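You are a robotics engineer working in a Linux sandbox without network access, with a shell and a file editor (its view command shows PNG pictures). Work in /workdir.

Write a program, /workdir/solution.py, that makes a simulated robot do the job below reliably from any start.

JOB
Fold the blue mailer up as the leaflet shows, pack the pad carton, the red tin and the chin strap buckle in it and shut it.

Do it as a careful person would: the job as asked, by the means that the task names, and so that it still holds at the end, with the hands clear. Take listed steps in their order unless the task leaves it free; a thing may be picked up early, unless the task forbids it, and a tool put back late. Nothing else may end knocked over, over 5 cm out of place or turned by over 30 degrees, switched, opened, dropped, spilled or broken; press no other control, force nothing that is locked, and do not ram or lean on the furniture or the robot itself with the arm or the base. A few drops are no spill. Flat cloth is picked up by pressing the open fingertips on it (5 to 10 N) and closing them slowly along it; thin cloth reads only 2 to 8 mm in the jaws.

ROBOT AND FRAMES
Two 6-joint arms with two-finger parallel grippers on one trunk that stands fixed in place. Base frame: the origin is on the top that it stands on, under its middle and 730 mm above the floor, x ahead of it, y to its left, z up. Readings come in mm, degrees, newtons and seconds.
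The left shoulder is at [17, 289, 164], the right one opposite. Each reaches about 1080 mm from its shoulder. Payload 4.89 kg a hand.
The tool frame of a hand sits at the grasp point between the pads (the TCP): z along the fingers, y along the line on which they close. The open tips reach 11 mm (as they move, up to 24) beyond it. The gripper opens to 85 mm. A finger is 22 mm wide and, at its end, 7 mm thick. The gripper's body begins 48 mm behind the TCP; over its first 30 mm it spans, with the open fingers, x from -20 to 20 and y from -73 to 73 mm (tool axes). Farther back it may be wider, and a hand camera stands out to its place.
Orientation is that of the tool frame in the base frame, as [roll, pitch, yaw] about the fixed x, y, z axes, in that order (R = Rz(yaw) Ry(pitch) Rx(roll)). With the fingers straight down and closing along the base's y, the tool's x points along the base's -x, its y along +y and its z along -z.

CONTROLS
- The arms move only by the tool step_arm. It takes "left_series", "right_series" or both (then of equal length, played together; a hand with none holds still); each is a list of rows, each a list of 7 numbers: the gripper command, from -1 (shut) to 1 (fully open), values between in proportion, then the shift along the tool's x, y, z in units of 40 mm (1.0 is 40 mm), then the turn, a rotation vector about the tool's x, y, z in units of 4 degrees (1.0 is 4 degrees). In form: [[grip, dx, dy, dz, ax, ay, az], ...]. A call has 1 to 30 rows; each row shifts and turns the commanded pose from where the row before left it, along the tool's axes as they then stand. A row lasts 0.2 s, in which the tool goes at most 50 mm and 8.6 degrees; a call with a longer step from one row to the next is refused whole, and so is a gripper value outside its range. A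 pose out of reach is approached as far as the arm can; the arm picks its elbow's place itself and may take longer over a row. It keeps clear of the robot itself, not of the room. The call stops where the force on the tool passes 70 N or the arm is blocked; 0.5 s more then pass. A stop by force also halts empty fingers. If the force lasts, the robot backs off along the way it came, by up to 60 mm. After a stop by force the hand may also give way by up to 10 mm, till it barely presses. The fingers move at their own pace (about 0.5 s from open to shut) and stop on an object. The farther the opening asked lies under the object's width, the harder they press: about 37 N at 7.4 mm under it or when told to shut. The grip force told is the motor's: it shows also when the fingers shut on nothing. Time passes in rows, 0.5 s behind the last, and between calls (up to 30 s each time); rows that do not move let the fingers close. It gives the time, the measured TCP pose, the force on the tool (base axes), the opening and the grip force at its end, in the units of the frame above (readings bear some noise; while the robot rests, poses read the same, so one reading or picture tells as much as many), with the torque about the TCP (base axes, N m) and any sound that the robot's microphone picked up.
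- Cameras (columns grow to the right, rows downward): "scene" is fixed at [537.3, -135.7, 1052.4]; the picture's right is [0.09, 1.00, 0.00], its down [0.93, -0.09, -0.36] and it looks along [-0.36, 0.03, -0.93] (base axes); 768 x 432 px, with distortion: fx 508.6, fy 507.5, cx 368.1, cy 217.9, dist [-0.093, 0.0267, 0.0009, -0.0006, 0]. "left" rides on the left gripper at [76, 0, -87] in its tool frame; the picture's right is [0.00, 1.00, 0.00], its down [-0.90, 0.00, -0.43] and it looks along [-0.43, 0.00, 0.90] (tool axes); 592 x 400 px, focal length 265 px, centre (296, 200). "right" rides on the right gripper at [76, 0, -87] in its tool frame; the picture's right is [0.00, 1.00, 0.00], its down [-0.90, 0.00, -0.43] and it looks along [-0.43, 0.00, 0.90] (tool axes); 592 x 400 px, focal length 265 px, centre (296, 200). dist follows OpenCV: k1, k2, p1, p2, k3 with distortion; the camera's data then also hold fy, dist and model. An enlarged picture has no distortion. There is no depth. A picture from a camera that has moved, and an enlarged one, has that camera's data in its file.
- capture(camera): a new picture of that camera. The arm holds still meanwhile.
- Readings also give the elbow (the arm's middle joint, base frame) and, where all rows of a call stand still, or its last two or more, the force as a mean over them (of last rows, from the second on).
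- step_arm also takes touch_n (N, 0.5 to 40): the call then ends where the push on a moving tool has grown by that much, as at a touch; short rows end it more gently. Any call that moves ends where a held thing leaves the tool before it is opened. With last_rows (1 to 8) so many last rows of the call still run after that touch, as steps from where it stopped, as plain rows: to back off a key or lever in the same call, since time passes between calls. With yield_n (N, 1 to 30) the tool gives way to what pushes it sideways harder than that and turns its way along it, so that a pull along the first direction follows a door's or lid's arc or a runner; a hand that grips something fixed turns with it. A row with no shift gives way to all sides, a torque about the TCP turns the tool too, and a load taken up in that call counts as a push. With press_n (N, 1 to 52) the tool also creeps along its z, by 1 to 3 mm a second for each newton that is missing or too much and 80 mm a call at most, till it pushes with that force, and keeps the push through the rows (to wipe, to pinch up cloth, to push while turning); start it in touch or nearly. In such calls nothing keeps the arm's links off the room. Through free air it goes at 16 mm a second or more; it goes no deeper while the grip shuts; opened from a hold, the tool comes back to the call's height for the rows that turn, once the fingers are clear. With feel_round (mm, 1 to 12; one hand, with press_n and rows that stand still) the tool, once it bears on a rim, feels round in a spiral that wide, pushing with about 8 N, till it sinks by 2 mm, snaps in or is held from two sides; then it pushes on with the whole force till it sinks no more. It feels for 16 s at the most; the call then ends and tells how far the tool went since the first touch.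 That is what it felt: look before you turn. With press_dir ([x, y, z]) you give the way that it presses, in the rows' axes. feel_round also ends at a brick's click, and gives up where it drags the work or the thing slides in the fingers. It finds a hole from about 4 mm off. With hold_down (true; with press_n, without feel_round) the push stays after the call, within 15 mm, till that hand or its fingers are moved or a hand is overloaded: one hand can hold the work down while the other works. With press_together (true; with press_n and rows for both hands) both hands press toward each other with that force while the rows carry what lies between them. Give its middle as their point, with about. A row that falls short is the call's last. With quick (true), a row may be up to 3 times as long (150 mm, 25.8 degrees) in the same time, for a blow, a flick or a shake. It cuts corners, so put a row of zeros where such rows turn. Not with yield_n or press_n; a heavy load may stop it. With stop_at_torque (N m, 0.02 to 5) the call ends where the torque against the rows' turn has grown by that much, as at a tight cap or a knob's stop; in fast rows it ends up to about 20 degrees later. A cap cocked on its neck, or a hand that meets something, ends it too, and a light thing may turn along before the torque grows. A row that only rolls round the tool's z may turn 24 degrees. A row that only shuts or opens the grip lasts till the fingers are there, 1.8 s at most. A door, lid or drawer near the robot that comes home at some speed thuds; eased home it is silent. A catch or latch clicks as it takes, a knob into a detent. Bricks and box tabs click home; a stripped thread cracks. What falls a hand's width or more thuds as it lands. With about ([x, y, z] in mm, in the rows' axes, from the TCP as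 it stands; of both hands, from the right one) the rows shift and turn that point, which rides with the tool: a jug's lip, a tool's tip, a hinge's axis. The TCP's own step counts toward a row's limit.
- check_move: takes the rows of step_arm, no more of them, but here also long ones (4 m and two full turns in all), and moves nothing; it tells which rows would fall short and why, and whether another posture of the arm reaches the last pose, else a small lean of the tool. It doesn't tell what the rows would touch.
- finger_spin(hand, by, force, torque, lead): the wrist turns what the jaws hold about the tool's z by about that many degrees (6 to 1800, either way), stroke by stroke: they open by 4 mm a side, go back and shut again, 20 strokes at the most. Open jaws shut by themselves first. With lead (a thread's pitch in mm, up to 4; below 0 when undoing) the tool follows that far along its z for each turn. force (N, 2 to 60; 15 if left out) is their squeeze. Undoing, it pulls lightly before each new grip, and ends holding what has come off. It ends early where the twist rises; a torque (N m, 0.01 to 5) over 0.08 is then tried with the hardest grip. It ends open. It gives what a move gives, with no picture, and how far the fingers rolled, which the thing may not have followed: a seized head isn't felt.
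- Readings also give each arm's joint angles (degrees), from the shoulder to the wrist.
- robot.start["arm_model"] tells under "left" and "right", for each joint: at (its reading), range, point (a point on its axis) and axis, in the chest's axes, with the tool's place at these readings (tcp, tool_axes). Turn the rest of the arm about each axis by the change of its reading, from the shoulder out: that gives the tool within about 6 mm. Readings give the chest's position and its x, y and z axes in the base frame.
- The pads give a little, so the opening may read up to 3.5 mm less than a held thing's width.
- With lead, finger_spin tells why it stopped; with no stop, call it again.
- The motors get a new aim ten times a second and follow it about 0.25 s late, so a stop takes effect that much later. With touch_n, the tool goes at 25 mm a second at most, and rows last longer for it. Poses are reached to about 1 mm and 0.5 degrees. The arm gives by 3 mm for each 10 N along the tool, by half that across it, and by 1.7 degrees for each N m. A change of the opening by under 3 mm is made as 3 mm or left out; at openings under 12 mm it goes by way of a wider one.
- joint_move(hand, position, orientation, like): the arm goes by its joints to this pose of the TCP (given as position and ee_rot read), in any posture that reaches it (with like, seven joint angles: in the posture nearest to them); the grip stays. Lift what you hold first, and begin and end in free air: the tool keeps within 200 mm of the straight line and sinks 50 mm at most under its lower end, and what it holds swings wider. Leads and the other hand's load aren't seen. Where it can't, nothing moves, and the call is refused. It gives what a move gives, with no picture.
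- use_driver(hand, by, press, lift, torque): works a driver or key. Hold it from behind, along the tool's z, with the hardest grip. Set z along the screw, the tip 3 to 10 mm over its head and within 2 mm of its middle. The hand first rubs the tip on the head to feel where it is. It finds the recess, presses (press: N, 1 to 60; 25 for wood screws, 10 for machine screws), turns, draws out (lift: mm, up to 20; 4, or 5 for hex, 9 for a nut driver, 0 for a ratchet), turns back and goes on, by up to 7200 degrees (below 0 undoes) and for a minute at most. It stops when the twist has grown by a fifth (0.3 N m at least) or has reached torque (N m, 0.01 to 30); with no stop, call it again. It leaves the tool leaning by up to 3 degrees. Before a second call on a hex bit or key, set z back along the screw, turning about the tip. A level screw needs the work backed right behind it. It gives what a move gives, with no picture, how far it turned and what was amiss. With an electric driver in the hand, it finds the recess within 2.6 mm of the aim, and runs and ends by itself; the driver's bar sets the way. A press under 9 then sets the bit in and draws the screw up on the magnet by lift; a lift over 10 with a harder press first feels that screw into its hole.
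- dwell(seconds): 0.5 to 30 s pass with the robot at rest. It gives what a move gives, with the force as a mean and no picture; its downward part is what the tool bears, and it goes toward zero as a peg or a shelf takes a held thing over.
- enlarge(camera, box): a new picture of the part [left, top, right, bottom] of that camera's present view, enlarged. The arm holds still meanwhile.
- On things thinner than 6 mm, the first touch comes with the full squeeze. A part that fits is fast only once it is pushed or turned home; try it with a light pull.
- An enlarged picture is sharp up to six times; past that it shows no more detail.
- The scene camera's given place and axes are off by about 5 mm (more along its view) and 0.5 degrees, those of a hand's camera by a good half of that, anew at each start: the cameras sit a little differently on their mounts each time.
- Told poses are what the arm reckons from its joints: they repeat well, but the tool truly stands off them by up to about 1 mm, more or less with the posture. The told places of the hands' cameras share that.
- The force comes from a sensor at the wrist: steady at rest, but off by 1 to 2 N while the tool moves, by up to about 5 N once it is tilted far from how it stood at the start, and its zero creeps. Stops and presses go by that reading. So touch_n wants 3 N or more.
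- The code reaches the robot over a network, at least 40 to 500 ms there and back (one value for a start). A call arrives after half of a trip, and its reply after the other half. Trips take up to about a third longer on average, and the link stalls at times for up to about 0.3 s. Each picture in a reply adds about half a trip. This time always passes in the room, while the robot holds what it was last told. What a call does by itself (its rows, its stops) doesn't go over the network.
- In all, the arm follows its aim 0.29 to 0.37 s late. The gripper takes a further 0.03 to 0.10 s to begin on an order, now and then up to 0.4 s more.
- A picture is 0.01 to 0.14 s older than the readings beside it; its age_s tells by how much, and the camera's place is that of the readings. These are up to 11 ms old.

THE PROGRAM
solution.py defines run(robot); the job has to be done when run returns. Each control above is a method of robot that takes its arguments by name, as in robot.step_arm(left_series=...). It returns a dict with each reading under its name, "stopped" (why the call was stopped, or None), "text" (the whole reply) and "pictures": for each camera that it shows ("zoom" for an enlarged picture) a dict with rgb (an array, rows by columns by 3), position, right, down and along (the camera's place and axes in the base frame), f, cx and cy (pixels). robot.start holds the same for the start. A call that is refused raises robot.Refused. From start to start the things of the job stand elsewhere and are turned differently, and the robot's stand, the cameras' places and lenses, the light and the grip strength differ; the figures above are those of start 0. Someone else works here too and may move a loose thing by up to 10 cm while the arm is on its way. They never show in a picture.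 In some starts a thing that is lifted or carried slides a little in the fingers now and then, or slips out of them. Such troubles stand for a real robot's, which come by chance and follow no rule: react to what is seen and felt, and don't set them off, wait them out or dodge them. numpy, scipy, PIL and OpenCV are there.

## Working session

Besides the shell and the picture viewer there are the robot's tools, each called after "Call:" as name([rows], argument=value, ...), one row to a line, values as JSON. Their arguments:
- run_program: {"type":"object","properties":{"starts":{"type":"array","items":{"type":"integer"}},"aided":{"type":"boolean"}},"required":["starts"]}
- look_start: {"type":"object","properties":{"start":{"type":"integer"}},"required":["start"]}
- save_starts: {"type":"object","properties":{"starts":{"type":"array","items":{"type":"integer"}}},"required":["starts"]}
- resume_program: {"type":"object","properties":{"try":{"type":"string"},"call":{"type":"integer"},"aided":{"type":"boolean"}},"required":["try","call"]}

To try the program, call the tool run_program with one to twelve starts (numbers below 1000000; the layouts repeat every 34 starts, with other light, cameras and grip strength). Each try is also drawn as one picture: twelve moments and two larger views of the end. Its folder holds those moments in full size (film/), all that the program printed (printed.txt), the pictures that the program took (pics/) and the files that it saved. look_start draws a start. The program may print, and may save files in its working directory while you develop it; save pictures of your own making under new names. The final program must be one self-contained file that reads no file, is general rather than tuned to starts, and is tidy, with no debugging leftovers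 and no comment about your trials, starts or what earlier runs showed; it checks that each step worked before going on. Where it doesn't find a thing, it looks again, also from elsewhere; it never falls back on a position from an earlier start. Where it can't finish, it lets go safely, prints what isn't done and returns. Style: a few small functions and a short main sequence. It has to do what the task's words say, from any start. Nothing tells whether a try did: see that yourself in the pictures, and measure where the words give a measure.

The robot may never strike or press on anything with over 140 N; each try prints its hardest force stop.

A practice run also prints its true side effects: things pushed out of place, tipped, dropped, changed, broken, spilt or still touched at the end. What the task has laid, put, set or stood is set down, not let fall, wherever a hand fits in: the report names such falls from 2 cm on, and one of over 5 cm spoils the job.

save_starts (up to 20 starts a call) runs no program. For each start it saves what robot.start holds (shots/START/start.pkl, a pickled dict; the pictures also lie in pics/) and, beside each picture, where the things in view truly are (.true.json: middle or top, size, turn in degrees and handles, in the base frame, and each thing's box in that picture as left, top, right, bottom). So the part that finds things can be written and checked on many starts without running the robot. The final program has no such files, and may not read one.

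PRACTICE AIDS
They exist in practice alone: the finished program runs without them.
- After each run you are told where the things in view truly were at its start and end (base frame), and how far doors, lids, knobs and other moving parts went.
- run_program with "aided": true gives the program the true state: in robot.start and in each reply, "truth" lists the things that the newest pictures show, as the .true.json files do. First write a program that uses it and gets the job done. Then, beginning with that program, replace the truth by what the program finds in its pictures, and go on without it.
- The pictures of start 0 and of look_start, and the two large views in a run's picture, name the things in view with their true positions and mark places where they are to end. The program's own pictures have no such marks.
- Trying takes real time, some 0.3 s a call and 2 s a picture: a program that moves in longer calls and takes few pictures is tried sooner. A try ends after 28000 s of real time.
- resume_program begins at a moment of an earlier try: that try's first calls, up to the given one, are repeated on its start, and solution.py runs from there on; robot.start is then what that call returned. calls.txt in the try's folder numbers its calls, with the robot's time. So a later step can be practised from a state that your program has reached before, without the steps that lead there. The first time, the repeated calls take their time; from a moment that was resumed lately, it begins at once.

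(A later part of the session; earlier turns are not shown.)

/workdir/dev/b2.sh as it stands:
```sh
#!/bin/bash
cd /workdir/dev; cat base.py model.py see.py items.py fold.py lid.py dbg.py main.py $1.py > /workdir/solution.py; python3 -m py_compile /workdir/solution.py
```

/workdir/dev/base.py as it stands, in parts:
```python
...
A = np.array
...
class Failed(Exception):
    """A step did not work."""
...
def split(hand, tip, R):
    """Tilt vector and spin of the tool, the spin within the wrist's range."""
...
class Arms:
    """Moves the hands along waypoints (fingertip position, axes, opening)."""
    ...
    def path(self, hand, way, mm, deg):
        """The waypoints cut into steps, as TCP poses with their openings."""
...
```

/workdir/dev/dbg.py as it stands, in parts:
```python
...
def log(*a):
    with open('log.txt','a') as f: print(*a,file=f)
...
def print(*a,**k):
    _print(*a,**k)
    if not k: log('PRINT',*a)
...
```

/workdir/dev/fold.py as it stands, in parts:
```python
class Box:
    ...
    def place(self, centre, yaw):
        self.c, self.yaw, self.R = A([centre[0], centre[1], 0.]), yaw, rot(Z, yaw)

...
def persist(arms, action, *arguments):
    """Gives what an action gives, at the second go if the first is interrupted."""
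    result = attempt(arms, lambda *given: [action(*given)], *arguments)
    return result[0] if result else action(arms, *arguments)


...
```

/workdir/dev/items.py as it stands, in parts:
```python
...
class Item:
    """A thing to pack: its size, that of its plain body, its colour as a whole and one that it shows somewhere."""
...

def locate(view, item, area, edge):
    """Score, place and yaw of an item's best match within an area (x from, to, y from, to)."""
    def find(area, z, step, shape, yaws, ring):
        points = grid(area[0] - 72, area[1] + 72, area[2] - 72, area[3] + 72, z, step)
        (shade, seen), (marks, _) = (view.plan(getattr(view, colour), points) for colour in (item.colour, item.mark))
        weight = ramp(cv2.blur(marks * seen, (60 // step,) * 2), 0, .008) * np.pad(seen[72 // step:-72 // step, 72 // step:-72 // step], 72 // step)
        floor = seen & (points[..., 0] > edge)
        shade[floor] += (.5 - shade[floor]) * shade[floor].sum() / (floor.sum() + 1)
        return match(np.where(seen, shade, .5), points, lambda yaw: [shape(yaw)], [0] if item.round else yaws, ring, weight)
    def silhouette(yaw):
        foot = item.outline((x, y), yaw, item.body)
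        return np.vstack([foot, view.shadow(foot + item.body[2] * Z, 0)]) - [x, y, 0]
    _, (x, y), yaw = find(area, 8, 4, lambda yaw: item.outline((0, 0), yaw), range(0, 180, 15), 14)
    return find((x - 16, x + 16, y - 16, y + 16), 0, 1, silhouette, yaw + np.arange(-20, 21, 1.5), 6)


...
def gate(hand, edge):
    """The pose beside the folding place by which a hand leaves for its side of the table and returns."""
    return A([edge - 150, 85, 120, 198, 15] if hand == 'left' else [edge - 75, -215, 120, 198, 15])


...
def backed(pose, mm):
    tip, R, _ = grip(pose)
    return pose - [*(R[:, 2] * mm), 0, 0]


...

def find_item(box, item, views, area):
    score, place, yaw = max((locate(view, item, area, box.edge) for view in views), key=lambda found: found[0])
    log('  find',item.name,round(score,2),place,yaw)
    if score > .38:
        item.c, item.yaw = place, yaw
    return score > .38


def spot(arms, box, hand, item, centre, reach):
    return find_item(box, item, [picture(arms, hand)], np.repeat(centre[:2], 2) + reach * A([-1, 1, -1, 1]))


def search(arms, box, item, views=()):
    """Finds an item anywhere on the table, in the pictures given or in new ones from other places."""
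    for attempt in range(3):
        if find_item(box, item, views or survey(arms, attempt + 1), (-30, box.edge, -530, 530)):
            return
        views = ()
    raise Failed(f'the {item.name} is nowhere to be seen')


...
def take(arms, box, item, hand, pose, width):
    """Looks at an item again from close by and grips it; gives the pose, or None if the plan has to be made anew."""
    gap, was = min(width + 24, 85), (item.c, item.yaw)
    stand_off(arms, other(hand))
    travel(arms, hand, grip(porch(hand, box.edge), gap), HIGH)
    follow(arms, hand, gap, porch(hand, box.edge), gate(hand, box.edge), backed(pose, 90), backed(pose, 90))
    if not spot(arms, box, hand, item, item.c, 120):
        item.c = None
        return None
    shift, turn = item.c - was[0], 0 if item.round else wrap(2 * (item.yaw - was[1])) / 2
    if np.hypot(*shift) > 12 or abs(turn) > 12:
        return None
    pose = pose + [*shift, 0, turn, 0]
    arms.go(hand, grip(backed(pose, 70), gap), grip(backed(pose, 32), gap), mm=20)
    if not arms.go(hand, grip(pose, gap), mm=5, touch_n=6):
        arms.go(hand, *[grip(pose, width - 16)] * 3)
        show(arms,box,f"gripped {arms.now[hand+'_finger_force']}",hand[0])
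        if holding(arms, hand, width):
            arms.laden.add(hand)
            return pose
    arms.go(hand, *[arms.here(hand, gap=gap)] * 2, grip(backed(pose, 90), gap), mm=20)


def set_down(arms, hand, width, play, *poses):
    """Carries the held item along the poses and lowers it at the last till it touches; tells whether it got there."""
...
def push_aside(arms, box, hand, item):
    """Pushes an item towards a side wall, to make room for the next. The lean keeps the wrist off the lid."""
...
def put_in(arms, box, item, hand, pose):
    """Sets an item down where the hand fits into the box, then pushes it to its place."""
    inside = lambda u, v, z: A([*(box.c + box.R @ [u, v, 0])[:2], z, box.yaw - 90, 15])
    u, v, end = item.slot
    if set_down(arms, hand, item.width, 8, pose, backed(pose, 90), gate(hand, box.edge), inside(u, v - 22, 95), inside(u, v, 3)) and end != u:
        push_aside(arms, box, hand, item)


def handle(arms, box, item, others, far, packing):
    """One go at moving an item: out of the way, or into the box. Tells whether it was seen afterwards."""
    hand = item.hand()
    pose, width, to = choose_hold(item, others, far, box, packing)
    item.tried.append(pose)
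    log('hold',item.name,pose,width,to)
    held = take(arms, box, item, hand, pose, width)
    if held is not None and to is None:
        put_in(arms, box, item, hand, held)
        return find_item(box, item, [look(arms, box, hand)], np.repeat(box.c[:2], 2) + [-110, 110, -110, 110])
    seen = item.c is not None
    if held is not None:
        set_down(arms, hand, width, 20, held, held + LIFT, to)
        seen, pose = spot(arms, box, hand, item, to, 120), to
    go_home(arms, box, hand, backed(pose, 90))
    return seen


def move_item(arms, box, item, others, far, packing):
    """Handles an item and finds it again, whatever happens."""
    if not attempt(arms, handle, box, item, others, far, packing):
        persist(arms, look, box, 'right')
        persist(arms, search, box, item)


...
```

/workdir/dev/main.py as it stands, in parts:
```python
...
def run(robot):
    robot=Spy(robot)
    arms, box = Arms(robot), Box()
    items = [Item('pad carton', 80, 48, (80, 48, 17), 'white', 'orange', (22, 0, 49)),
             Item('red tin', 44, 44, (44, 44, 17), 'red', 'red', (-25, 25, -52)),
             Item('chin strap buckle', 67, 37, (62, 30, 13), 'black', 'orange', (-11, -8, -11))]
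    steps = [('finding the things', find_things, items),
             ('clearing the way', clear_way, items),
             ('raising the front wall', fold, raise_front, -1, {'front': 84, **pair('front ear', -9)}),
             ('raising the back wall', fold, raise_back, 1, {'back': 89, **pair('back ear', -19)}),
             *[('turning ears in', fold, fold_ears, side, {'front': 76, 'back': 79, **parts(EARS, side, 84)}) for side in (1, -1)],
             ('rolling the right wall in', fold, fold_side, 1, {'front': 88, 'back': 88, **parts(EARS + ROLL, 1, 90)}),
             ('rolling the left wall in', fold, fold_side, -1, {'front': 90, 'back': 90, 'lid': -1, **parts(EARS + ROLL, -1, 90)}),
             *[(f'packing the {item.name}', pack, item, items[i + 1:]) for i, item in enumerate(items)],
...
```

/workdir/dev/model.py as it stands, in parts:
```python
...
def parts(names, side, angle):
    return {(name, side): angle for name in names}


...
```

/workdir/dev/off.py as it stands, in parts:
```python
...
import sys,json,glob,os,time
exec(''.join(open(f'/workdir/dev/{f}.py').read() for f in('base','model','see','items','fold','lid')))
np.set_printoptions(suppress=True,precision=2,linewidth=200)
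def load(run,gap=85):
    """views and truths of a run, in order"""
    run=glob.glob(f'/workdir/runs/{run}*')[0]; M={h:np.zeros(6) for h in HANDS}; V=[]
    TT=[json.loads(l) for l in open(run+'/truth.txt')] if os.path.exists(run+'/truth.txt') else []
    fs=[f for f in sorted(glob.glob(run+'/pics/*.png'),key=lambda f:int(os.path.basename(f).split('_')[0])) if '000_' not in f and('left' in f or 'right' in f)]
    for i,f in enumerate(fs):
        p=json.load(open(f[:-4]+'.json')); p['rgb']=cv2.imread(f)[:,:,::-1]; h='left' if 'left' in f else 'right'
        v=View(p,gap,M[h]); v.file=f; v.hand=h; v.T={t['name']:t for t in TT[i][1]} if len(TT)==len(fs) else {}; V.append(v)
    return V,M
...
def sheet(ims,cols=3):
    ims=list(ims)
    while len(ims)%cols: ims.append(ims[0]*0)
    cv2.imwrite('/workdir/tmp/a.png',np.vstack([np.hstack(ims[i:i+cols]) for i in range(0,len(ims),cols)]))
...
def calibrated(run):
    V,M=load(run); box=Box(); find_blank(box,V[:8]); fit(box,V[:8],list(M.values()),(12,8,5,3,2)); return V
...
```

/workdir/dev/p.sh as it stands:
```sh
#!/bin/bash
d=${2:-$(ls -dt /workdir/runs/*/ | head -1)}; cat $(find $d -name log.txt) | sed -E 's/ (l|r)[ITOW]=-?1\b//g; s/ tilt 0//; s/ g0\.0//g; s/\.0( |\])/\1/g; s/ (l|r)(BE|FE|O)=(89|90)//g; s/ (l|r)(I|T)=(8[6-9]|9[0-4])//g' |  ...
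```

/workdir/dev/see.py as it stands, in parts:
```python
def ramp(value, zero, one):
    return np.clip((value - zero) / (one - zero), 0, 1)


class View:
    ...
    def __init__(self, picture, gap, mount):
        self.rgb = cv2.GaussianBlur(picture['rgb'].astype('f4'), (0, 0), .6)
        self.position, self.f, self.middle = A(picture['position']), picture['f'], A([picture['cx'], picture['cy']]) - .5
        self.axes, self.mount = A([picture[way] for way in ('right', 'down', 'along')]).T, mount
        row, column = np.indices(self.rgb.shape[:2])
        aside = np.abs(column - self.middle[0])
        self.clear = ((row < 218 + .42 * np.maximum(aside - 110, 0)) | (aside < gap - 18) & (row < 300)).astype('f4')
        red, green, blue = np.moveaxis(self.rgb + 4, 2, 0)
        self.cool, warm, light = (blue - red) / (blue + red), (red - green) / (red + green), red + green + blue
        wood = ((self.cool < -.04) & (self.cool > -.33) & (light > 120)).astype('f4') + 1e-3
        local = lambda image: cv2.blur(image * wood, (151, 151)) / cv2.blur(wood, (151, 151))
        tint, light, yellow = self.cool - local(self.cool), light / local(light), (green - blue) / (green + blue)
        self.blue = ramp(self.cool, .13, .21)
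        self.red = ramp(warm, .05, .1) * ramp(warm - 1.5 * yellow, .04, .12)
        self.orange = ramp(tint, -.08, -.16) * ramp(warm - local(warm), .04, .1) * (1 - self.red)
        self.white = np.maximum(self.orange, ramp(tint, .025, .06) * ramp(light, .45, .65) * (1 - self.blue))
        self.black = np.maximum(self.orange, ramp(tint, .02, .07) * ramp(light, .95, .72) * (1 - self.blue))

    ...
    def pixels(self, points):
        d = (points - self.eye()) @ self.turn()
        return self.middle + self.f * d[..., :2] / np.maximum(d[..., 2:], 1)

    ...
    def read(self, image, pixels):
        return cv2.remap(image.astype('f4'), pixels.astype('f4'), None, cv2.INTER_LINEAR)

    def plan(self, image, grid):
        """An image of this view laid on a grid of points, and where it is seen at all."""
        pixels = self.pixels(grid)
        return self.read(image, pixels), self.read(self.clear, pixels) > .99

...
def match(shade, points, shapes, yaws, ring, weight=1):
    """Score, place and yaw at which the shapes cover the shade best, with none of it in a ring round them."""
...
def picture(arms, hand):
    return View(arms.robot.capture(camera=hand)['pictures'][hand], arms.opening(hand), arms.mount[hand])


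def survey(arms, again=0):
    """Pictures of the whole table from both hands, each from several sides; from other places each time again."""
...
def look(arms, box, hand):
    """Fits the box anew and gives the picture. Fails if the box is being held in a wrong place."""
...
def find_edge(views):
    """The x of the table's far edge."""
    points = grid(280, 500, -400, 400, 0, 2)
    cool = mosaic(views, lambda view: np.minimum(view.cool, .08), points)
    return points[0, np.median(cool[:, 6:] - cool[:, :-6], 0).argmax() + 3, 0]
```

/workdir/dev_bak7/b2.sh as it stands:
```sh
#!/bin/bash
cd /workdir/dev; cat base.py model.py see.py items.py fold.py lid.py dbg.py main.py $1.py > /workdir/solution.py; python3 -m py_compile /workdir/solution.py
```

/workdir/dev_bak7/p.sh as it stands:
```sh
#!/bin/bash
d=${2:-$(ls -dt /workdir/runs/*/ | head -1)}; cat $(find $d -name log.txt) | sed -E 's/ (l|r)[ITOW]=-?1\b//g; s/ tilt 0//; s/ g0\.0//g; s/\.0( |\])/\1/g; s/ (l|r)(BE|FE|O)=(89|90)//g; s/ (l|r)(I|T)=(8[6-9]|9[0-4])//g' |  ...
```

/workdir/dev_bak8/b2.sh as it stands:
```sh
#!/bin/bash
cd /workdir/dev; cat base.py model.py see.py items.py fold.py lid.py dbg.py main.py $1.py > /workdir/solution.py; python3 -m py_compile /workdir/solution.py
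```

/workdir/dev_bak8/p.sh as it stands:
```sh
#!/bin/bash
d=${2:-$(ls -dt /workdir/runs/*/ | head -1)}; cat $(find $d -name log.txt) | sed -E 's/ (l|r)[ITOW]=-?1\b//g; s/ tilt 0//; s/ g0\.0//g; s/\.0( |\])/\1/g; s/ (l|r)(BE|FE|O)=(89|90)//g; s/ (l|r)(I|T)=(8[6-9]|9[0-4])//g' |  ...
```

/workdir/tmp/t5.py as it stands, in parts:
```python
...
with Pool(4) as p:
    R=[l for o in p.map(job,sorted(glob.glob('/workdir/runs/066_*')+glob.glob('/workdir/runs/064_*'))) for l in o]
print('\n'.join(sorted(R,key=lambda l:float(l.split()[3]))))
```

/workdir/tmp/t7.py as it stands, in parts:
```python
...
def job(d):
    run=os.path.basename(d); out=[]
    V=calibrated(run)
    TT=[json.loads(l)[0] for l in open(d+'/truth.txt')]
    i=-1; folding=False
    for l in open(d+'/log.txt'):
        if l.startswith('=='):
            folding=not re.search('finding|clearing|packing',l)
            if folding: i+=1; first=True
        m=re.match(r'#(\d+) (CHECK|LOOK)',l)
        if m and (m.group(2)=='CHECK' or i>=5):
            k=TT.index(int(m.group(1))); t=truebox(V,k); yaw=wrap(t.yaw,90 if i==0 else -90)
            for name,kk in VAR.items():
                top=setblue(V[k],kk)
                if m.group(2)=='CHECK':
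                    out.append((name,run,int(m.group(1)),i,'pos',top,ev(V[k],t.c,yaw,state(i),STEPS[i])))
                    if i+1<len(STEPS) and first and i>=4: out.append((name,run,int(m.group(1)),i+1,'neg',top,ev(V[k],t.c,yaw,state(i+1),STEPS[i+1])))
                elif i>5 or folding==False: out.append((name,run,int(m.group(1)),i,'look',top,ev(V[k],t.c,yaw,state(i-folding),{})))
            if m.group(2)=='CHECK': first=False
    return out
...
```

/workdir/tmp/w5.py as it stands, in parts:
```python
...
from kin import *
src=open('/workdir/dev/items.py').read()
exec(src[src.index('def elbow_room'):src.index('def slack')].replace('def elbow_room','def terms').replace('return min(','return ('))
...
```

```bash
cd /workdir && cp dev/see.py tmp/see_old.py && python3 - <<'E'
def sub(f,a,b):
    s=open(f).read(); assert s.count(a)==1,(f,a,s.count(a)); open(f,'w').write(s.replace(a,b))
sub('dev/see.py',"""        self.blue = ramp(self.cool, .13, .21)
""","""        bluest = np.percentile(np.append(self.cool[self.cool > .2], [.4] * 500), 80)
        self.blue = ramp(self.cool - max(bluest - .24, .06), -.04, .04)
""")
E
cat > tmp/t9.py <<'E'
import sys,re,pickle; sys.path.insert(0,'/workdir/dev')
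import off
from off import *
from multiprocessing import Pool
ns=dict(vars(off)); exec(open('/workdir/tmp/see_old.py').read(),ns); Old=ns['View']
items = [Item('pad carton', 80, 48, (80, 48, 17), 'white', 'orange', (22, 0, 49)),
             Item('red tin', 44, 44, (44, 44, 17), 'red', 'red', (-25, 25, -52)),
             Item('chin strap buckle', 67, 37, (62, 30, 13), 'black', 'orange', (-11, -8, -11))]
def job(d):
    run=os.path.basename(d); out=[]
    V=calibrated(run); edge=find_edge(V[:8])
    TT=[json.loads(l)[0] for l in open(d+'/truth.txt')]
    ev=[]; last=0; n=0
    L=open(d+'/log.txt').read().split('\n'); inbox={}; cur=None
    for l in L:
        m=re.match(r'== packing the (.*)',l)
        if m: cur=m.group(1)
        elif l.startswith('=='): cur=None
        m=re.match(r'#(\d+) LOOK',l)
        if m and cur: inbox[TT.index(int(m.group(1)))]=cur
    for k,v in enumerate(V):
        p=json.load(open(v.file[:-4]+'.json')); p['rgb']=cv2.imread(v.file)[:,:,::-1]
        close=p['position'][2]<230 and k>=8
        if not(k<8 or k in inbox or close): continue
        o=Old(p,85,v.mount)
        for it in items:
            t=v.T.get(it.name)
            if not t or (k in inbox and inbox[k]!=it.name): continue
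            px=v.pixels(A(t['centre'],float))
            if not(30<px[0]<560 and 20<px[1]<220): continue
            if close and k not in inbox and abs(px[0]-296)>100: continue
            area=np.repeat(t['centre'][:2],2)+110*A([-1,1,-1,1])
            r=[locate(w,it,area,edge) for w in (o,v)]
            out.append((run,TT[k],it.name,'survey' if k<8 else 'box' if k in inbox else 'close',[x[0] for x in r],[np.hypot(*(x[1]-t['centre'][:2])) for x in r]))
    return out
with Pool(2) as p: R=sum(p.map(job,sorted(glob.glob('/workdir/runs/066_*')),1),[])
for it in items:
    for kind in('survey','close','box'):
        Q=[r for r in R if r[2]==it.name and r[3]==kind]
        print(it.name,kind,len(Q),*[f"| score {np.percentile([r[4][i] for r in Q],[0,10,50])} err {np.percentile([r[5][i] for r in Q],[50,90,100])}" for i in(0,1)])
print([r for r in R if r[4][1]<r[4][0]-.05])
E
export OMP_NUM_THREADS=1 OPENBLAS_NUM_THREADS=1; time python3 tmp/t9.py
```

```text
pad carton survey 36 | score [0.56 0.59 0.69] err [ 2.91  7.34 12.04] | score [0.56 0.59 0.69] err [ 2.91  7.34 12.04]
pad carton close 30 | score [0.61 0.75 0.79] err [2.   3.02 9.22] | score [0.61 0.75 0.79] err [2.   3.02 9.22]
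pad carton box 12 | score [0.65 0.68 0.71] err [2.53 4.23 4.47] | score [0.65 0.69 0.72] err [2.24 4.23 4.47]
red tin survey 44 | score [0.08 0.71 0.81] err [1.41 3.16 4.12] | score [0.08 0.71 0.81] err [1.41 3.16 4.12]
red tin close 32 | score [0.79 0.8  0.82] err [1.   1.94 2.24] | score [0.79 0.8  0.82] err [1.   1.94 2.24]
red tin box 12 | score [0.47 0.49 0.63] err [2.   2.24 2.83] | score [0.47 0.49 0.63] err [2.   2.24 2.83]
chin strap buckle survey 31 | score [0.43 0.57 0.65] err [2.   3.16 4.12] | score [0.43 0.57 0.65] err [2.   3.16 4.12]
chin strap buckle close 40 | score [0.67 0.69 0.72] err [1.   2.83 3.16] | score [0.66 0.69 0.71] err [1.   2.83 3.16]
chin strap buckle box 16 | score [0.43 0.57 0.64] err [1.   1.41 2.  ] | score [0.28 0.49 0.58] err [ 1.    5.39 79.62]
[('066_start221', 320, 'chin strap buckle', 'box', [0.6313168406486511, 0.5423532128334045], [np.float64(1.0), np.float64(1.4142135623730951)]), ('066_start240', 334, 'chin strap buckle', 'box', [0.6473591327667236, 0.557610273361206], [np.float64(1.4142135623730951), np.float64(1.0)]), ('066_start242', 306, 'chin strap buckle', 'box', [0.6486191749572754, 0.5898797512054443], [np.float64(1.0), np.float64(1.0)]), ('066_start255', 319, 'chin strap buckle', 'box', [0.634710967540741, 0.5778120160102844], [np.float64(1.0), np.float64(1.0)]), ('066_start260', 303, 'chin strap buckle', 'close', [0.721438467502594, 0.6639995574951172], [np.float64(0.0), np.float64(0.0)]), ('066_start260', 330, 'chin strap buckle', 'box', [0.6199153661727905, 0.5425093173980713], [np.float64(1.4142135623730951), np.float64(1.4142135623730951)]), ('066_start261', 306, 'chin strap buckle', 'box', [0.654437243938446, 0.572197437286377], [np.float64(2.0), np.float64(2.23606797749979)]), ('066_start269', 314, 'chin strap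 buckle', 'box', [0.6236003637313843, 0.5451635122299194], [np.float64(1.0), np.float64(0.0)]), ('066_start270', 318, 'chin strap buckle', 'box', [0.523891806602478, 0.43481165170669556], [np.float64(1.4142135623730951), np.float64(8.54400374531753)]), ('066_start271', 363, 'chin strap buckle', 'box', [0.4288002550601959, 0.28178778290748596], [np.float64(1.0), np.float64(79.62411694957753)])]
real	0m35.348s
user	1m5.944s
sys	0m1.041s
```

```bash
cd /workdir && python3 - <<'E'
def sub(f,a,b):
    s=open(f).read(); assert s.count(a)==1,(f,a,s.count(a)); open(f,'w').write(s.replace(a,b))
sub('dev/see.py',"ramp(light, .45, .65) * (1 - self.blue))","ramp(light, .45, .65) * ramp(self.cool, .21, .13))")
sub('dev/see.py',"ramp(light, .95, .72) * (1 - self.blue))","ramp(light, .95, .72) * ramp(self.cool, .21, .13))")
E
export OMP_NUM_THREADS=1 OPENBLAS_NUM_THREADS=1; python3 tmp/t9.py | cut -c1-200; dev/p.sh 170 runs/066_start271 | sed -n '/packing the red tin/,/folding a wing/p'
```

```text
pad carton survey 36 | score [0.56 0.59 0.69] err [ 2.91  7.34 12.04] | score [0.56 0.59 0.69] err [ 2.91  7.34 12.04]
pad carton close 30 | score [0.61 0.75 0.79] err [2.   3.02 9.22] | score [0.61 0.75 0.79] err [2.   3.02 9.22]
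pad carton box 12 | score [0.65 0.68 0.71] err [2.53 4.23 4.47] | score [0.65 0.68 0.71] err [2.53 4.23 4.47]
red tin survey 44 | score [0.08 0.71 0.81] err [1.41 3.16 4.12] | score [0.08 0.71 0.81] err [1.41 3.16 4.12]
red tin close 32 | score [0.79 0.8  0.82] err [1.   1.94 2.24] | score [0.79 0.8  0.82] err [1.   1.94 2.24]
red tin box 12 | score [0.47 0.49 0.63] err [2.   2.24 2.83] | score [0.47 0.49 0.63] err [2.   2.24 2.83]
chin strap buckle survey 31 | score [0.43 0.57 0.65] err [2.   3.16 4.12] | score [0.43 0.57 0.65] err [2.   3.16 4.12]
chin strap buckle close 40 | score [0.67 0.69 0.72] err [1.   2.83 3.16] | score [0.67 0.69 0.72] err [1.   2.83 3.16]
chin strap buckle box 16 | score [0.43 0.57 0.64] err [1.   1.41 2.  ] | score [0.43 0.57 0.64] err [1.   1.41 2.  ]
[]
== packing the red tin
hold red tin [ 65 160   0 280  15] 44 None
  find red tin 0.84 [ 65 160] 0
  MOVED 271 red tin [64.0, 159.0, 9] 154 -> [9.0, 139.0, 9] 155 0
   in box at [-286.5 -185.9] 73.18900456229898
hold red tin [ 65 160   0 280  15] 44 None
  find red tin 0.82 [  9 140] 0
   in box at [-283.6 -245.3] 73.18900456229898
hold red tin [  9 140   0   0  15] 44 None
  find red tin 0.83 [  8 140] 0
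#287 gripped 34.5 t=736 l[-282.7 -246.3 7.9] F[0.5 -0 -1.3] g43.6 | M[326 -61 2] -73
  MOVED 288 red tin [10.0, 139.0, 13] 155 -> [177.0, 86.0, 125] -63 1
  MOVED 289 red tin [177.0, 86.0, 125] -63 -> [341.0, -30.0, 42] -9 0
  MOVED 290 red tin [341.0, -30.0, 42] -9 -> [341.0, -30.0, 30] -9 0
  MOVED 291 red tin [341.0, -30.0, 30] -9 -> [341.0, -30.0, 13] -9 0
   set [342.5 -29.6   8. ] 43.6
#295 push from t=759 l[12 24.8 11.2] F[0.8 1.2 -1.7] | M[326 -61 2] -73 B=89 F=89
  MOVED 296 red tin [341.0, -30.0, 12] -10 -> [333.0, -2.0, 12] -13 0
#300 LOOK l t=767 mv 0.7 0.89/119 err [-0.1 -0.1] -0.2 | M[326 -61 2] -73 B=89
  find red tin 0.71 [334.9  -2.1] 0
   in box at [-53.9  25.6] 73.24996034129583
== packing the chin strap buckle
hold chin strap buckle [201. 265.   0. 253.  25.] 37 [223. 140.   0. 253.  25.]
  find chin strap buckle 0.72 [201 265] 73.0
#307 gripped 34.3 t=781 l[-347.8 -25.6 9.7] F[1.7 0.2 -1.1] g37.3 | M[326 -61 2] -73
  MOVED 308 chin strap buckle [200.0, 263.0, 13] 74 -> [222.0, 138.0, 36] 74 0
  MOVED 309 chin strap buckle [222.0, 138.0, 36] 74 -> [222.0, 138.0, 25] 74 0
  MOVED 310 chin strap buckle [222.0, 138.0, 25] 74 -> [222.0, 138.0, 10] 74 0
   set [223.1 139.4   7.1] 37.3
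  find chin strap buckle 0.72 [223. 136.] 73.0
   in box at [-218.4  -41.7] 146.24996034129583
hold chin strap buckle [223. 136.   0.  73.  15.] 37 None
  find chin strap buckle 0.72 [222. 139.] 74.5
#321 gripped 34.9 t=810 l[-221.4 -42.6 7.8] F[0.2 0.4 -1.7] g37.3 | M[326 -61 2] -73 B=89 F=89
  MOVED 322 chin strap buckle [221.0, 138.0, 11] 74 -> [240.0, 127.0, 8] 126 0
  STOP 322 stopped in row 15 (left hand): the held thing left the tool; the commanded pose is now the measured one
  HEARD 322 thud
#327 LOOK l t=824 mv 0.6 0.87/151 err [0 -0.4] -0.2 | M[326 -61 2] -73 B=89
  find chin strap buckle 0.3 [ 345.  -125.4] 20.5
#330 LOOK r t=830 mv 1.5 0.85/116 err [-0.2 0.5] -0.4 | M[326 -61 2] -73
  find chin strap buckle 0.75 [241 127] 127.0
   in box at [-203.9  -27.7] -159.6090737243232
hold chin strap buckle [241. 127.   0. 127.  15.] 37 None
  find chin strap buckle 0.73 [240 126] 125.5
#355 gripped 34.9 t=889 l[-203 -29.1 8.2] F[0.7 0.4 -2.5] g37.3 | M[326 -61 2] -73 B=89 F=89
  MOVED 356 chin strap buckle [239.0, 127.0, 13] 125 -> [314.0, -53.0, 41] -164 0
  MOVED 357 chin strap buckle [314.0, -53.0, 41] -164 -> [312.0, -52.0, 28] -164 0
  MOVED 358 chin strap buckle [312.0, -52.0, 28] -164 -> [312.0, -52.0, 12] -164 0
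   set [314.2 -51.6   7.6] 37.3
#363 LOOK l t=906 mv 1.3 0.90/125 err [0.5 -0.1] -0.2 | M[326 -61 2] -73 B=89
  find chin strap buckle 0.43 [312.5 -52.1] 17.5
   in box at [-12.7 -10.8] 90.68920913483186
== folding a wing
```

```bash
cd /workdir && cp dev/see.py tmp/see_a.py && python3 - <<'E'
def sub(f,a,b):
    s=open(f).read(); assert s.count(a)==1,(f,a,s.count(a)); open(f,'w').write(s.replace(a,b))
sub('dev/see.py',"ramp(light, .45, .65) * ramp(self.cool, .21, .13))","ramp(light, .45, .65) * plain)")
sub('dev/see.py',"ramp(light, .95, .72) * ramp(self.cool, .21, .13))","ramp(light, .95, .72) * plain)")
sub('dev/see.py',"        self.red = ramp(warm","        plain = ramp(self.cool - np.percentile(self.cool[wood > 1], 25), .39, .31)\n        self.red = ramp(warm")
E
export OMP_NUM_THREADS=1 OPENBLAS_NUM_THREADS=1; cat >> tmp/t9.py <<'E'
for r in R:
    if r[3]=='box' and 'buckle' in r[2]: print(r[0],r[1],np.round(r[4],2),np.round(r[5],1))
E
python3 tmp/t9.py | cut -c1-200
```

```text
pad carton survey 36 | score [0.56 0.59 0.69] err [ 2.91  7.34 12.04] | score [0.56 0.59 0.69] err [ 2.91  7.34 12.04]
pad carton close 30 | score [0.61 0.75 0.79] err [2.   3.02 9.22] | score [0.61 0.75 0.79] err [2.   3.02 9.22]
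pad carton box 12 | score [0.65 0.68 0.71] err [2.53 4.23 4.47] | score [0.65 0.68 0.71] err [2.62 4.23 4.47]
red tin survey 44 | score [0.08 0.71 0.81] err [1.41 3.16 4.12] | score [0.08 0.71 0.81] err [1.41 3.16 4.12]
red tin close 32 | score [0.79 0.8  0.82] err [1.   1.94 2.24] | score [0.79 0.8  0.82] err [1.   1.94 2.24]
red tin box 12 | score [0.47 0.49 0.63] err [2.   2.24 2.83] | score [0.47 0.49 0.63] err [2.   2.24 2.83]
chin strap buckle survey 31 | score [0.43 0.57 0.65] err [2.   3.16 4.12] | score [0.43 0.57 0.65] err [2.   3.16 4.12]
chin strap buckle close 40 | score [0.67 0.69 0.72] err [1.   2.83 3.16] | score [0.67 0.69 0.72] err [1.   2.83 3.16]
chin strap buckle box 16 | score [0.43 0.57 0.64] err [1.   1.41 2.  ] | score [0.44 0.6  0.65] err [1.   1.41 2.  ]
[]
066_start208 285 [0.61 0.67] [1.4 1. ]
066_start221 320 [0.63 0.63] [1. 1.]
066_start235 313 [0.66 0.67] [1. 1.]
066_start236 320 [0.64 0.65] [0. 0.]
066_start240 298 [0.68 0.68] [0. 0.]
066_start240 301 [0.73 0.73] [1. 1.]
066_start240 334 [0.65 0.65] [1.4 1.4]
066_start242 306 [0.65 0.65] [1. 1.]
066_start255 319 [0.63 0.64] [1. 0.]
066_start260 330 [0.62 0.66] [1.4 1.4]
066_start261 306 [0.65 0.66] [2. 2.]
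066_start269 314 [0.62 0.63] [1. 1.]
066_start270 318 [0.52 0.56] [1.4 1. ]
066_start271 327 [0.72 0.72] [1. 1.]
066_start271 330 [0.75 0.75] [1. 1.]
066_start271 363 [0.43 0.44] [1. 1.]
```

```bash
cd /workdir && cat > tmp/t10.py <<'E'
import sys; sys.path.insert(0,'/workdir/dev')
from off import *
ims=[]
for run,c,col in (('066_start271',363,'black'),('066_start270',318,'black')):
    V,M=load(run); d=glob.glob(f'/workdir/runs/{run}*')[0]
    TT=[json.loads(l)[0] for l in open(d+'/truth.txt')]
    v=V[TT.index(c)]
    crop=lambda im:cv2.resize(im[30:230,150:400],None,fx=2,fy=2,interpolation=cv2.INTER_CUBIC)
    g=lambda m:cv2.cvtColor((m*255).astype('u1'),cv2.COLOR_GRAY2BGR)
    ims+=[crop(cv2.imread(v.file)),crop(g(v.black)),crop(g(v.orange))]
sheet(ims,3)
E
python3 tmp/t10.py
```

```text
(no output)
```

View /workdir/tmp/a.png

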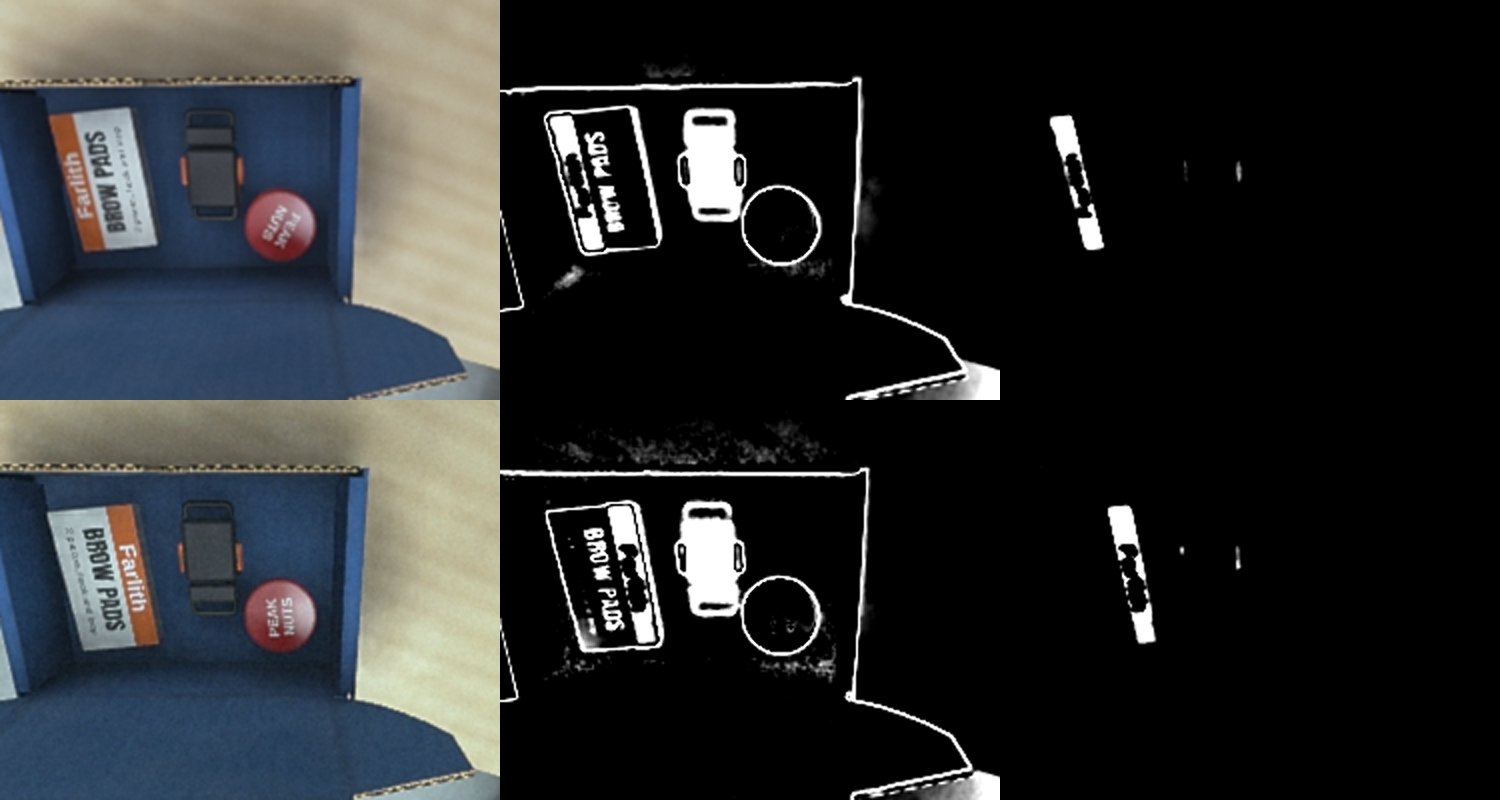

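```bash
cd /workdir && cp tmp/see_a.py dev/see.py && python3 - <<'E'
def sub(f,a,b):
    s=open(f).read(); assert s.count(a)==1,(f,a,s.count(a)); open(f,'w').write(s.replace(a,b))
f='dev/items.py'
sub(f,"""        weight = ramp(cv2.blur(marks * seen, (60 // step,) * 2), 0, .008) * np.pad(seen[72 // step:-72 // step, 72 // step:-72 // step], 72 // step)
""","""        within = np.pad(seen[72 // step:-72 // step, 72 // step:-72 // step], 72 // step)
        weight = np.clip(cv2.blur(marks * seen, (60 // step,) * 2) / .008, .45, 1) * within
""")
sub(f,"""    return find((x - 16, x + 16, y - 16, y + 16), 0, 1,""","""    return find(around((x, y), 16), 0, 1,""")
sub(f,"""def locate(view, item, area, edge):
    \"\"\"Score, place and yaw of an item's best match within an area (x from, to, y from, to).\"\"\"
""","""def around(centre, reach):
    \"\"\"An area of the table: x from, to, y from, to.\"\"\"
    return np.repeat(centre[:2], 2) + reach * A([-1, 1, -1, 1])


def locate(view, item, area, edge):
    \"\"\"Score, place and yaw of an item's best match within an area.\"\"\"
""")
sub(f,"""def find_item(box, item, views, area):""","""def find_item(box, item, views, area, least=.38):""")
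sub(f,"""    if score > .38:
        item.c, item.yaw = place, yaw
    return score > .38


def spot(arms, box, hand, item, centre, reach):
    return find_item(box, item, [picture(arms, hand)], np.repeat(centre[:2], 2) + reach * A([-1, 1, -1, 1]))
""","""    if score > least:
        item.c, item.yaw = place, yaw
    return score > least


def spot(arms, box, hand, item, centre):
    return find_item(box, item, [picture(arms, hand)], around(centre, 120))
""")
sub(f,"""def search(arms, box, item, views=()):
    \"\"\"Finds an item anywhere on the table, in the pictures given or in new ones from other places.\"\"\"
    for attempt in range(3):
        if find_item(box, item, views or survey(arms, attempt + 1), (-30, box.edge, -530, 530)):
            return
        views = ()
    raise Failed(f'the {item.name} is nowhere to be seen')
""","""def search(arms, box, item, views):
    \"\"\"Finds an item anywhere on the table, in the pictures given or else in new ones from other places.\"\"\"
    for again in range(3):
        if find_item(box, item, survey(arms, again + 1) if again else views, (-30, box.edge, -530, 530)):
            return
    raise Failed(f'the {item.name} is nowhere to be seen')


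def find_again(arms, box, item):
    search(arms, box, item, [look(arms, box, 'right'), *survey(arms, 1)])
""")
sub(f,"spot(arms, box, hand, item, item.c, 120)","spot(arms, box, hand, item, item.c)")
sub(f,"spot(arms, box, hand, item, to, 120)","spot(arms, box, hand, item, to)")
sub(f,"""    \"\"\"Sets an item down where the hand fits into the box, then pushes it to its place.\"\"\"""","""    \"\"\"Sets an item down where the hand fits into the box and pushes it to its place; tells whether it shows there.\"\"\"""")
sub(f,"""    if set_down(arms, hand, item.width, 8, pose, backed(pose, 90), gate(hand, box.edge), inside(u, v - 22, 95), inside(u, v, 3)) and end != u:
        push_aside(arms, box, hand, item)
""","""    if not set_down(arms, hand, item.width, 8, pose, backed(pose, 90), gate(hand, box.edge), inside(u, v - 22, 95), inside(u, v, 3)):
        return False
    if end != u:
        push_aside(arms, box, hand, item)
    return find_item(box, item, [look(arms, box, hand)], around(inside((u + end) / 2, v, 0), 40), .25)
""")
sub(f,"""        put_in(arms, box, item, hand, held)
        return find_item(box, item, [look(arms, box, hand)], np.repeat(box.c[:2], 2) + [-110, 110, -110, 110])
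""","""        return put_in(arms, box, item, hand, held)
""")
sub(f,"""        persist(arms, look, box, 'right')
        persist(arms, search, box, item)
""","""        persist(arms, find_again, box, item)
""")
E
sed -i 's/^ns=dict.*/ns=dict(vars(off)); exec(open("\/workdir\/tmp\/see_old.py").read(),ns); Old=ns["View"]/' tmp/t9.py; export OMP_NUM_THREADS=1 OPENBLAS_NUM_THREADS=1; python3 tmp/t9.py | cut -c1-200 | head -10; cat dev/dry.py | head -50
```

```text
pad carton survey 36 | score [0.56 0.59 0.69] err [ 2.91  7.34 12.04] | score [0.56 0.59 0.69] err [ 2.91  7.34 12.04]
pad carton close 30 | score [0.61 0.75 0.79] err [2.   3.02 9.22] | score [0.61 0.75 0.79] err [2.   3.02 9.22]
pad carton box 12 | score [0.65 0.68 0.71] err [2.53 4.23 4.47] | score [0.65 0.68 0.71] err [2.53 4.23 4.47]
red tin survey 44 | score [0.08 0.71 0.81] err [1.41 3.16 4.12] | score [0.08 0.71 0.81] err [1.41 3.16 4.12]
red tin close 32 | score [0.79 0.8  0.82] err [1.   1.94 2.24] | score [0.79 0.8  0.82] err [1.   1.94 2.24]
red tin box 12 | score [0.47 0.49 0.63] err [2.   2.24 2.83] | score [0.47 0.49 0.63] err [2.   2.24 2.83]
chin strap buckle survey 31 | score [0.43 0.57 0.65] err [2.   3.16 4.12] | score [0.43 0.57 0.65] err [2.   3.16 4.12]
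chin strap buckle close 40 | score [0.67 0.69 0.72] err [1.   2.83 3.16] | score [0.67 0.69 0.72] err [1.   2.83 3.16]
chin strap buckle box 16 | score [0.43 0.57 0.64] err [1.   1.41 2.  ] | score [0.43 0.57 0.64] err [1.   1.41 2.  ]
[]
"""kinematic dry run: python3 dev/dry.py start [start...]"""
import sys,pickle,json,os,importlib,traceback,numpy as np
sys.path[:0]=['/workdir','/workdir/dev']; os.chdir('/workdir/tmp')
from kin import *
from scipy.spatial.transform import Rotation as Rot
E=float(os.environ.get('EDGE',350))
LIM=A([[-170,170],[-95,112],[2,164],[-66,273],[-170,170],[-175,175]])
class Fake:
    class Refused(Exception): pass
    def __init__(s,n):
        s.start=pickle.load(open(f'/workdir/shots/{n}/start.pkl','rb')); s.start['truth']=[t for c in('left','right','scene') for t in json.load(open(f'/workdir/shots/{n}/pics/000_{c}.true.json'))['things']]
        s.P={h:(A(s.start[h+'_position'],float),Rot.from_euler('xyz',s.start[h+'_ee_rot'],degrees=True).as_matrix()) for h in('left','right')}
        s.g={h:85 for h in s.P}; s.t=0; s.n=0; s.bad={}; s.q={}
        x=380; s.vice=[(A([x-85,428,216.]),A([x+85,428,216.]),10),(A([x,420,216.]),A([x,500,216.]),20),(A([x-50,510,240.]),A([x+50,510,240.]),35),(A([x-110,500,150.]),A([x+400,500,150.]),25)]
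        s.vice=[(a+[E-350,dy,0],b+[E-350,dy,0],r) for a,b,r in s.vice for dy in(0,-50)]
    def reply(s):
        r={'t':s.t,'stopped':None,'text':'','pictures':s.start['pictures']}; s.n+=1
        for h,(p,R) in s.P.items(): r.update({h+'_position':p,h+'_ee_rot':Rot.from_matrix(R).as_euler('xyz',degrees=True),h+'_finger_gap':max(s.g[h],2.7),h+'_contact_force':[0,0,0],h+'_finger_force':20})
        return r
    def warn(s,k,v):
        st=[f for f in traceback.extract_stack() if f.filename.endswith('solution.py') and f.name not in('f','move','go','press','fold','move_item','attempt','persist','<lambda>')]
        key=('>'.join(f'{f.name}:{f.lineno}' for f in st[:3]),k)
        s.bad[key]=min(v,s.bad.get(key,1e9))
    def check(s):
        C={}
        for h,(p,R) in s.P.items():
            o=ik(h,p,R)
            if o is None: s.warn(h+' unreachable',-1); continue
            q,c=o; m=np.minimum(q-LIM[:,0],LIM[:,1]-q); m[4]=min(m[4],q[4]-12,168-q[4])
            if h in s.q and abs(q-s.q[h]).max()>40: s.warn(h+' jump',-abs(q-s.q[h]).max())
            s.q[h]=q
            if m.min()<5: s.warn(f'{h} q{m.argmin()+1}',m.min())
            hc=handcaps(p,R); C[h]=c+hc
            for nm,d,lim in zip(('self','room','','wall','bend','straight','roll'),s.S.terms(h,(p+R[:,2]*24,R,0),E),(12,0,-999,0,8,0,0)):
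                if d<lim: s.warn(f'{h} {nm}',d)
            d=clear(C[h][2:],s.vice)
            if d[0]<12: s.warn(f'{h} vice {d[1:]}',d[0])
            bx=min(min(a[0],b[0])-r for a,b,r in C[h])
            if bx<E-675: s.warn(f'{h} back',bx-(E-700))
            if getattr(s,'box',None) is not None and s.box.angles.get('back'):
                P=s.S.rim_points(s.box)[::2]; P=P[P[:,2]>40]
                for j in (4,5,6,7,8,10,11):
                    a,b,r=C[h][j]; v=b-a; u=np.clip((P-a)@v/(v@v),0,1)[:,None]; dd=np.linalg.norm(P-a-u*v,axis=1).min()-r
                    if dd<8 and os.environ.get('BOX'): s.warn(f'{h} box{j}',dd)
            d=clear(C[h][2:],POLE)
            if d[0]<25: s.warn(f'{h} pole {d[1:]}',d[0])
        if len(C)==2:
            d=clear(C['left'][2:],C['right'][2:])
            if d[0]<25: s.warn(f'arms {d[1:]}',d[0])
    def step_arm(s,left_series=None,right_series=None,**kw):
```

```bash
cd /workdir && cat > tmp/t11.py <<'E'
import sys,re,pickle; sys.path.insert(0,'/workdir/dev')
from off import *
from multiprocessing import Pool
items = [Item('pad carton', 80, 48, (80, 48, 17), 'white', 'orange', (22, 0, 49)),
             Item('red tin', 44, 44, (44, 44, 17), 'red', 'red', (-25, 25, -52)),
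             Item('chin strap buckle', 67, 37, (62, 30, 13), 'black', 'orange', (-11, -8, -11))]
def job(d):
    run=os.path.basename(d); out=[]
    V=calibrated(run); edge=find_edge(V[:8]); T={}
    for v in V[:8]: T.update(v.T)
    for it in items:
        r=[locate(v,it,(-30,edge,-530,530),edge) for v in V[:8]]
        e=[np.hypot(*(x[1]-T[it.name]['centre'][:2])) for x in r]
        out.append((it.name,run,max([x[0] for x,k in zip(r,e) if k<15],default=0),max([(x[0],*x[1]) for x,k in zip(r,e) if k>=15],default=(0,))))
    return out
with Pool(2) as p: R=sum(p.map(job,sorted(glob.glob('/workdir/runs/06[46]_*')),1),[])
for it in items:
    Q=[r for r in R if r[0]==it.name]
    print(it.name,'true',np.percentile([r[2] for r in Q],[0,10,50]),'false',[(r[1][-3:],*np.round(r[3],2).tolist()) for r in sorted(Q,key=lambda r:-r[3][0])[:5]])
E
export OMP_NUM_THREADS=1 OPENBLAS_NUM_THREADS=1; time python3 tmp/t11.py
```

```text
pad carton true [0.63 0.68 0.74] false [('204', 0.42, 198.0, -421.0), ('235', 0.4, 267.0, -477.0), ('235', 0.4, 267.0, -477.0), ('208', 0.39, 68.0, -217.0), ('208', 0.39, 69.0, -217.0)]
red tin true [0.73 0.79 0.83] false [('255', 0.09, 331.0, 228.0), ('221', 0.09, 334.0, 229.0), ('221', 0.07, 332.0, 226.0), ('206', 0.06, 224.0, 306.0), ('209', 0.05, 93.0, 0.0)]
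chin strap buckle true [0.59 0.6  0.69] false [('206', 0.39, 273.0, -344.0), ('240', 0.33, 274.0, -333.0), ('270', 0.31, 223.0, -373.0), ('255', 0.3, 265.0, -301.0), ('221', 0.3, 257.0, -303.0)]
real	1m11.911s
user	2m18.569s
sys	0m2.132s
```

```bash
cd /workdir && sed -i 's/area, least=.38)/area, least=.42)/' dev/items.py && cat > dev/e18.py <<'E'

import traceback
PLANS=[[('raise_back',2),('fold_wing',2)],[('raise_back',3),('roll_side',3)],[('overfold',1),('fold_tuck',3)],[('pry',5),('shut_lid',2)],[('overfold',3),('raise_side',1)],[('overfold',7),('turn_box',1),('push_aside',3)]]
_go=Arms.move; seen={}; plan=[]
def move(self,ways,*a,**k):
    r=_go(self,ways,*a,**k)
    name=[f.name for f in traceback.extract_stack() if f.name not in('move','go','press')][-1]
    seen[name]=seen.get(name,0)+1
    if (name,seen[name]) in plan:
        log('INJECT',self.robot.n,name,seen[name],self.robot.parts()); raise Failed('injected')
    return r
Arms.move=move
_run=run
def run(robot):
    t=[x for x in robot.start['truth'] if x['name']=='blue mailer'][0]['centre']
    key={(232,57):0,(258,-18):1,(280,-154):2,(287,-54):3,(198,-20):4,(228,-16):5}
    plan.extend(PLANS[key[min(key,key=lambda c:np.hypot(c[0]-t[0],c[1]-t[1]))]]); log(plan)
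    _run(robot)
E
dev/b2.sh e18
```

```text
(no output)
```

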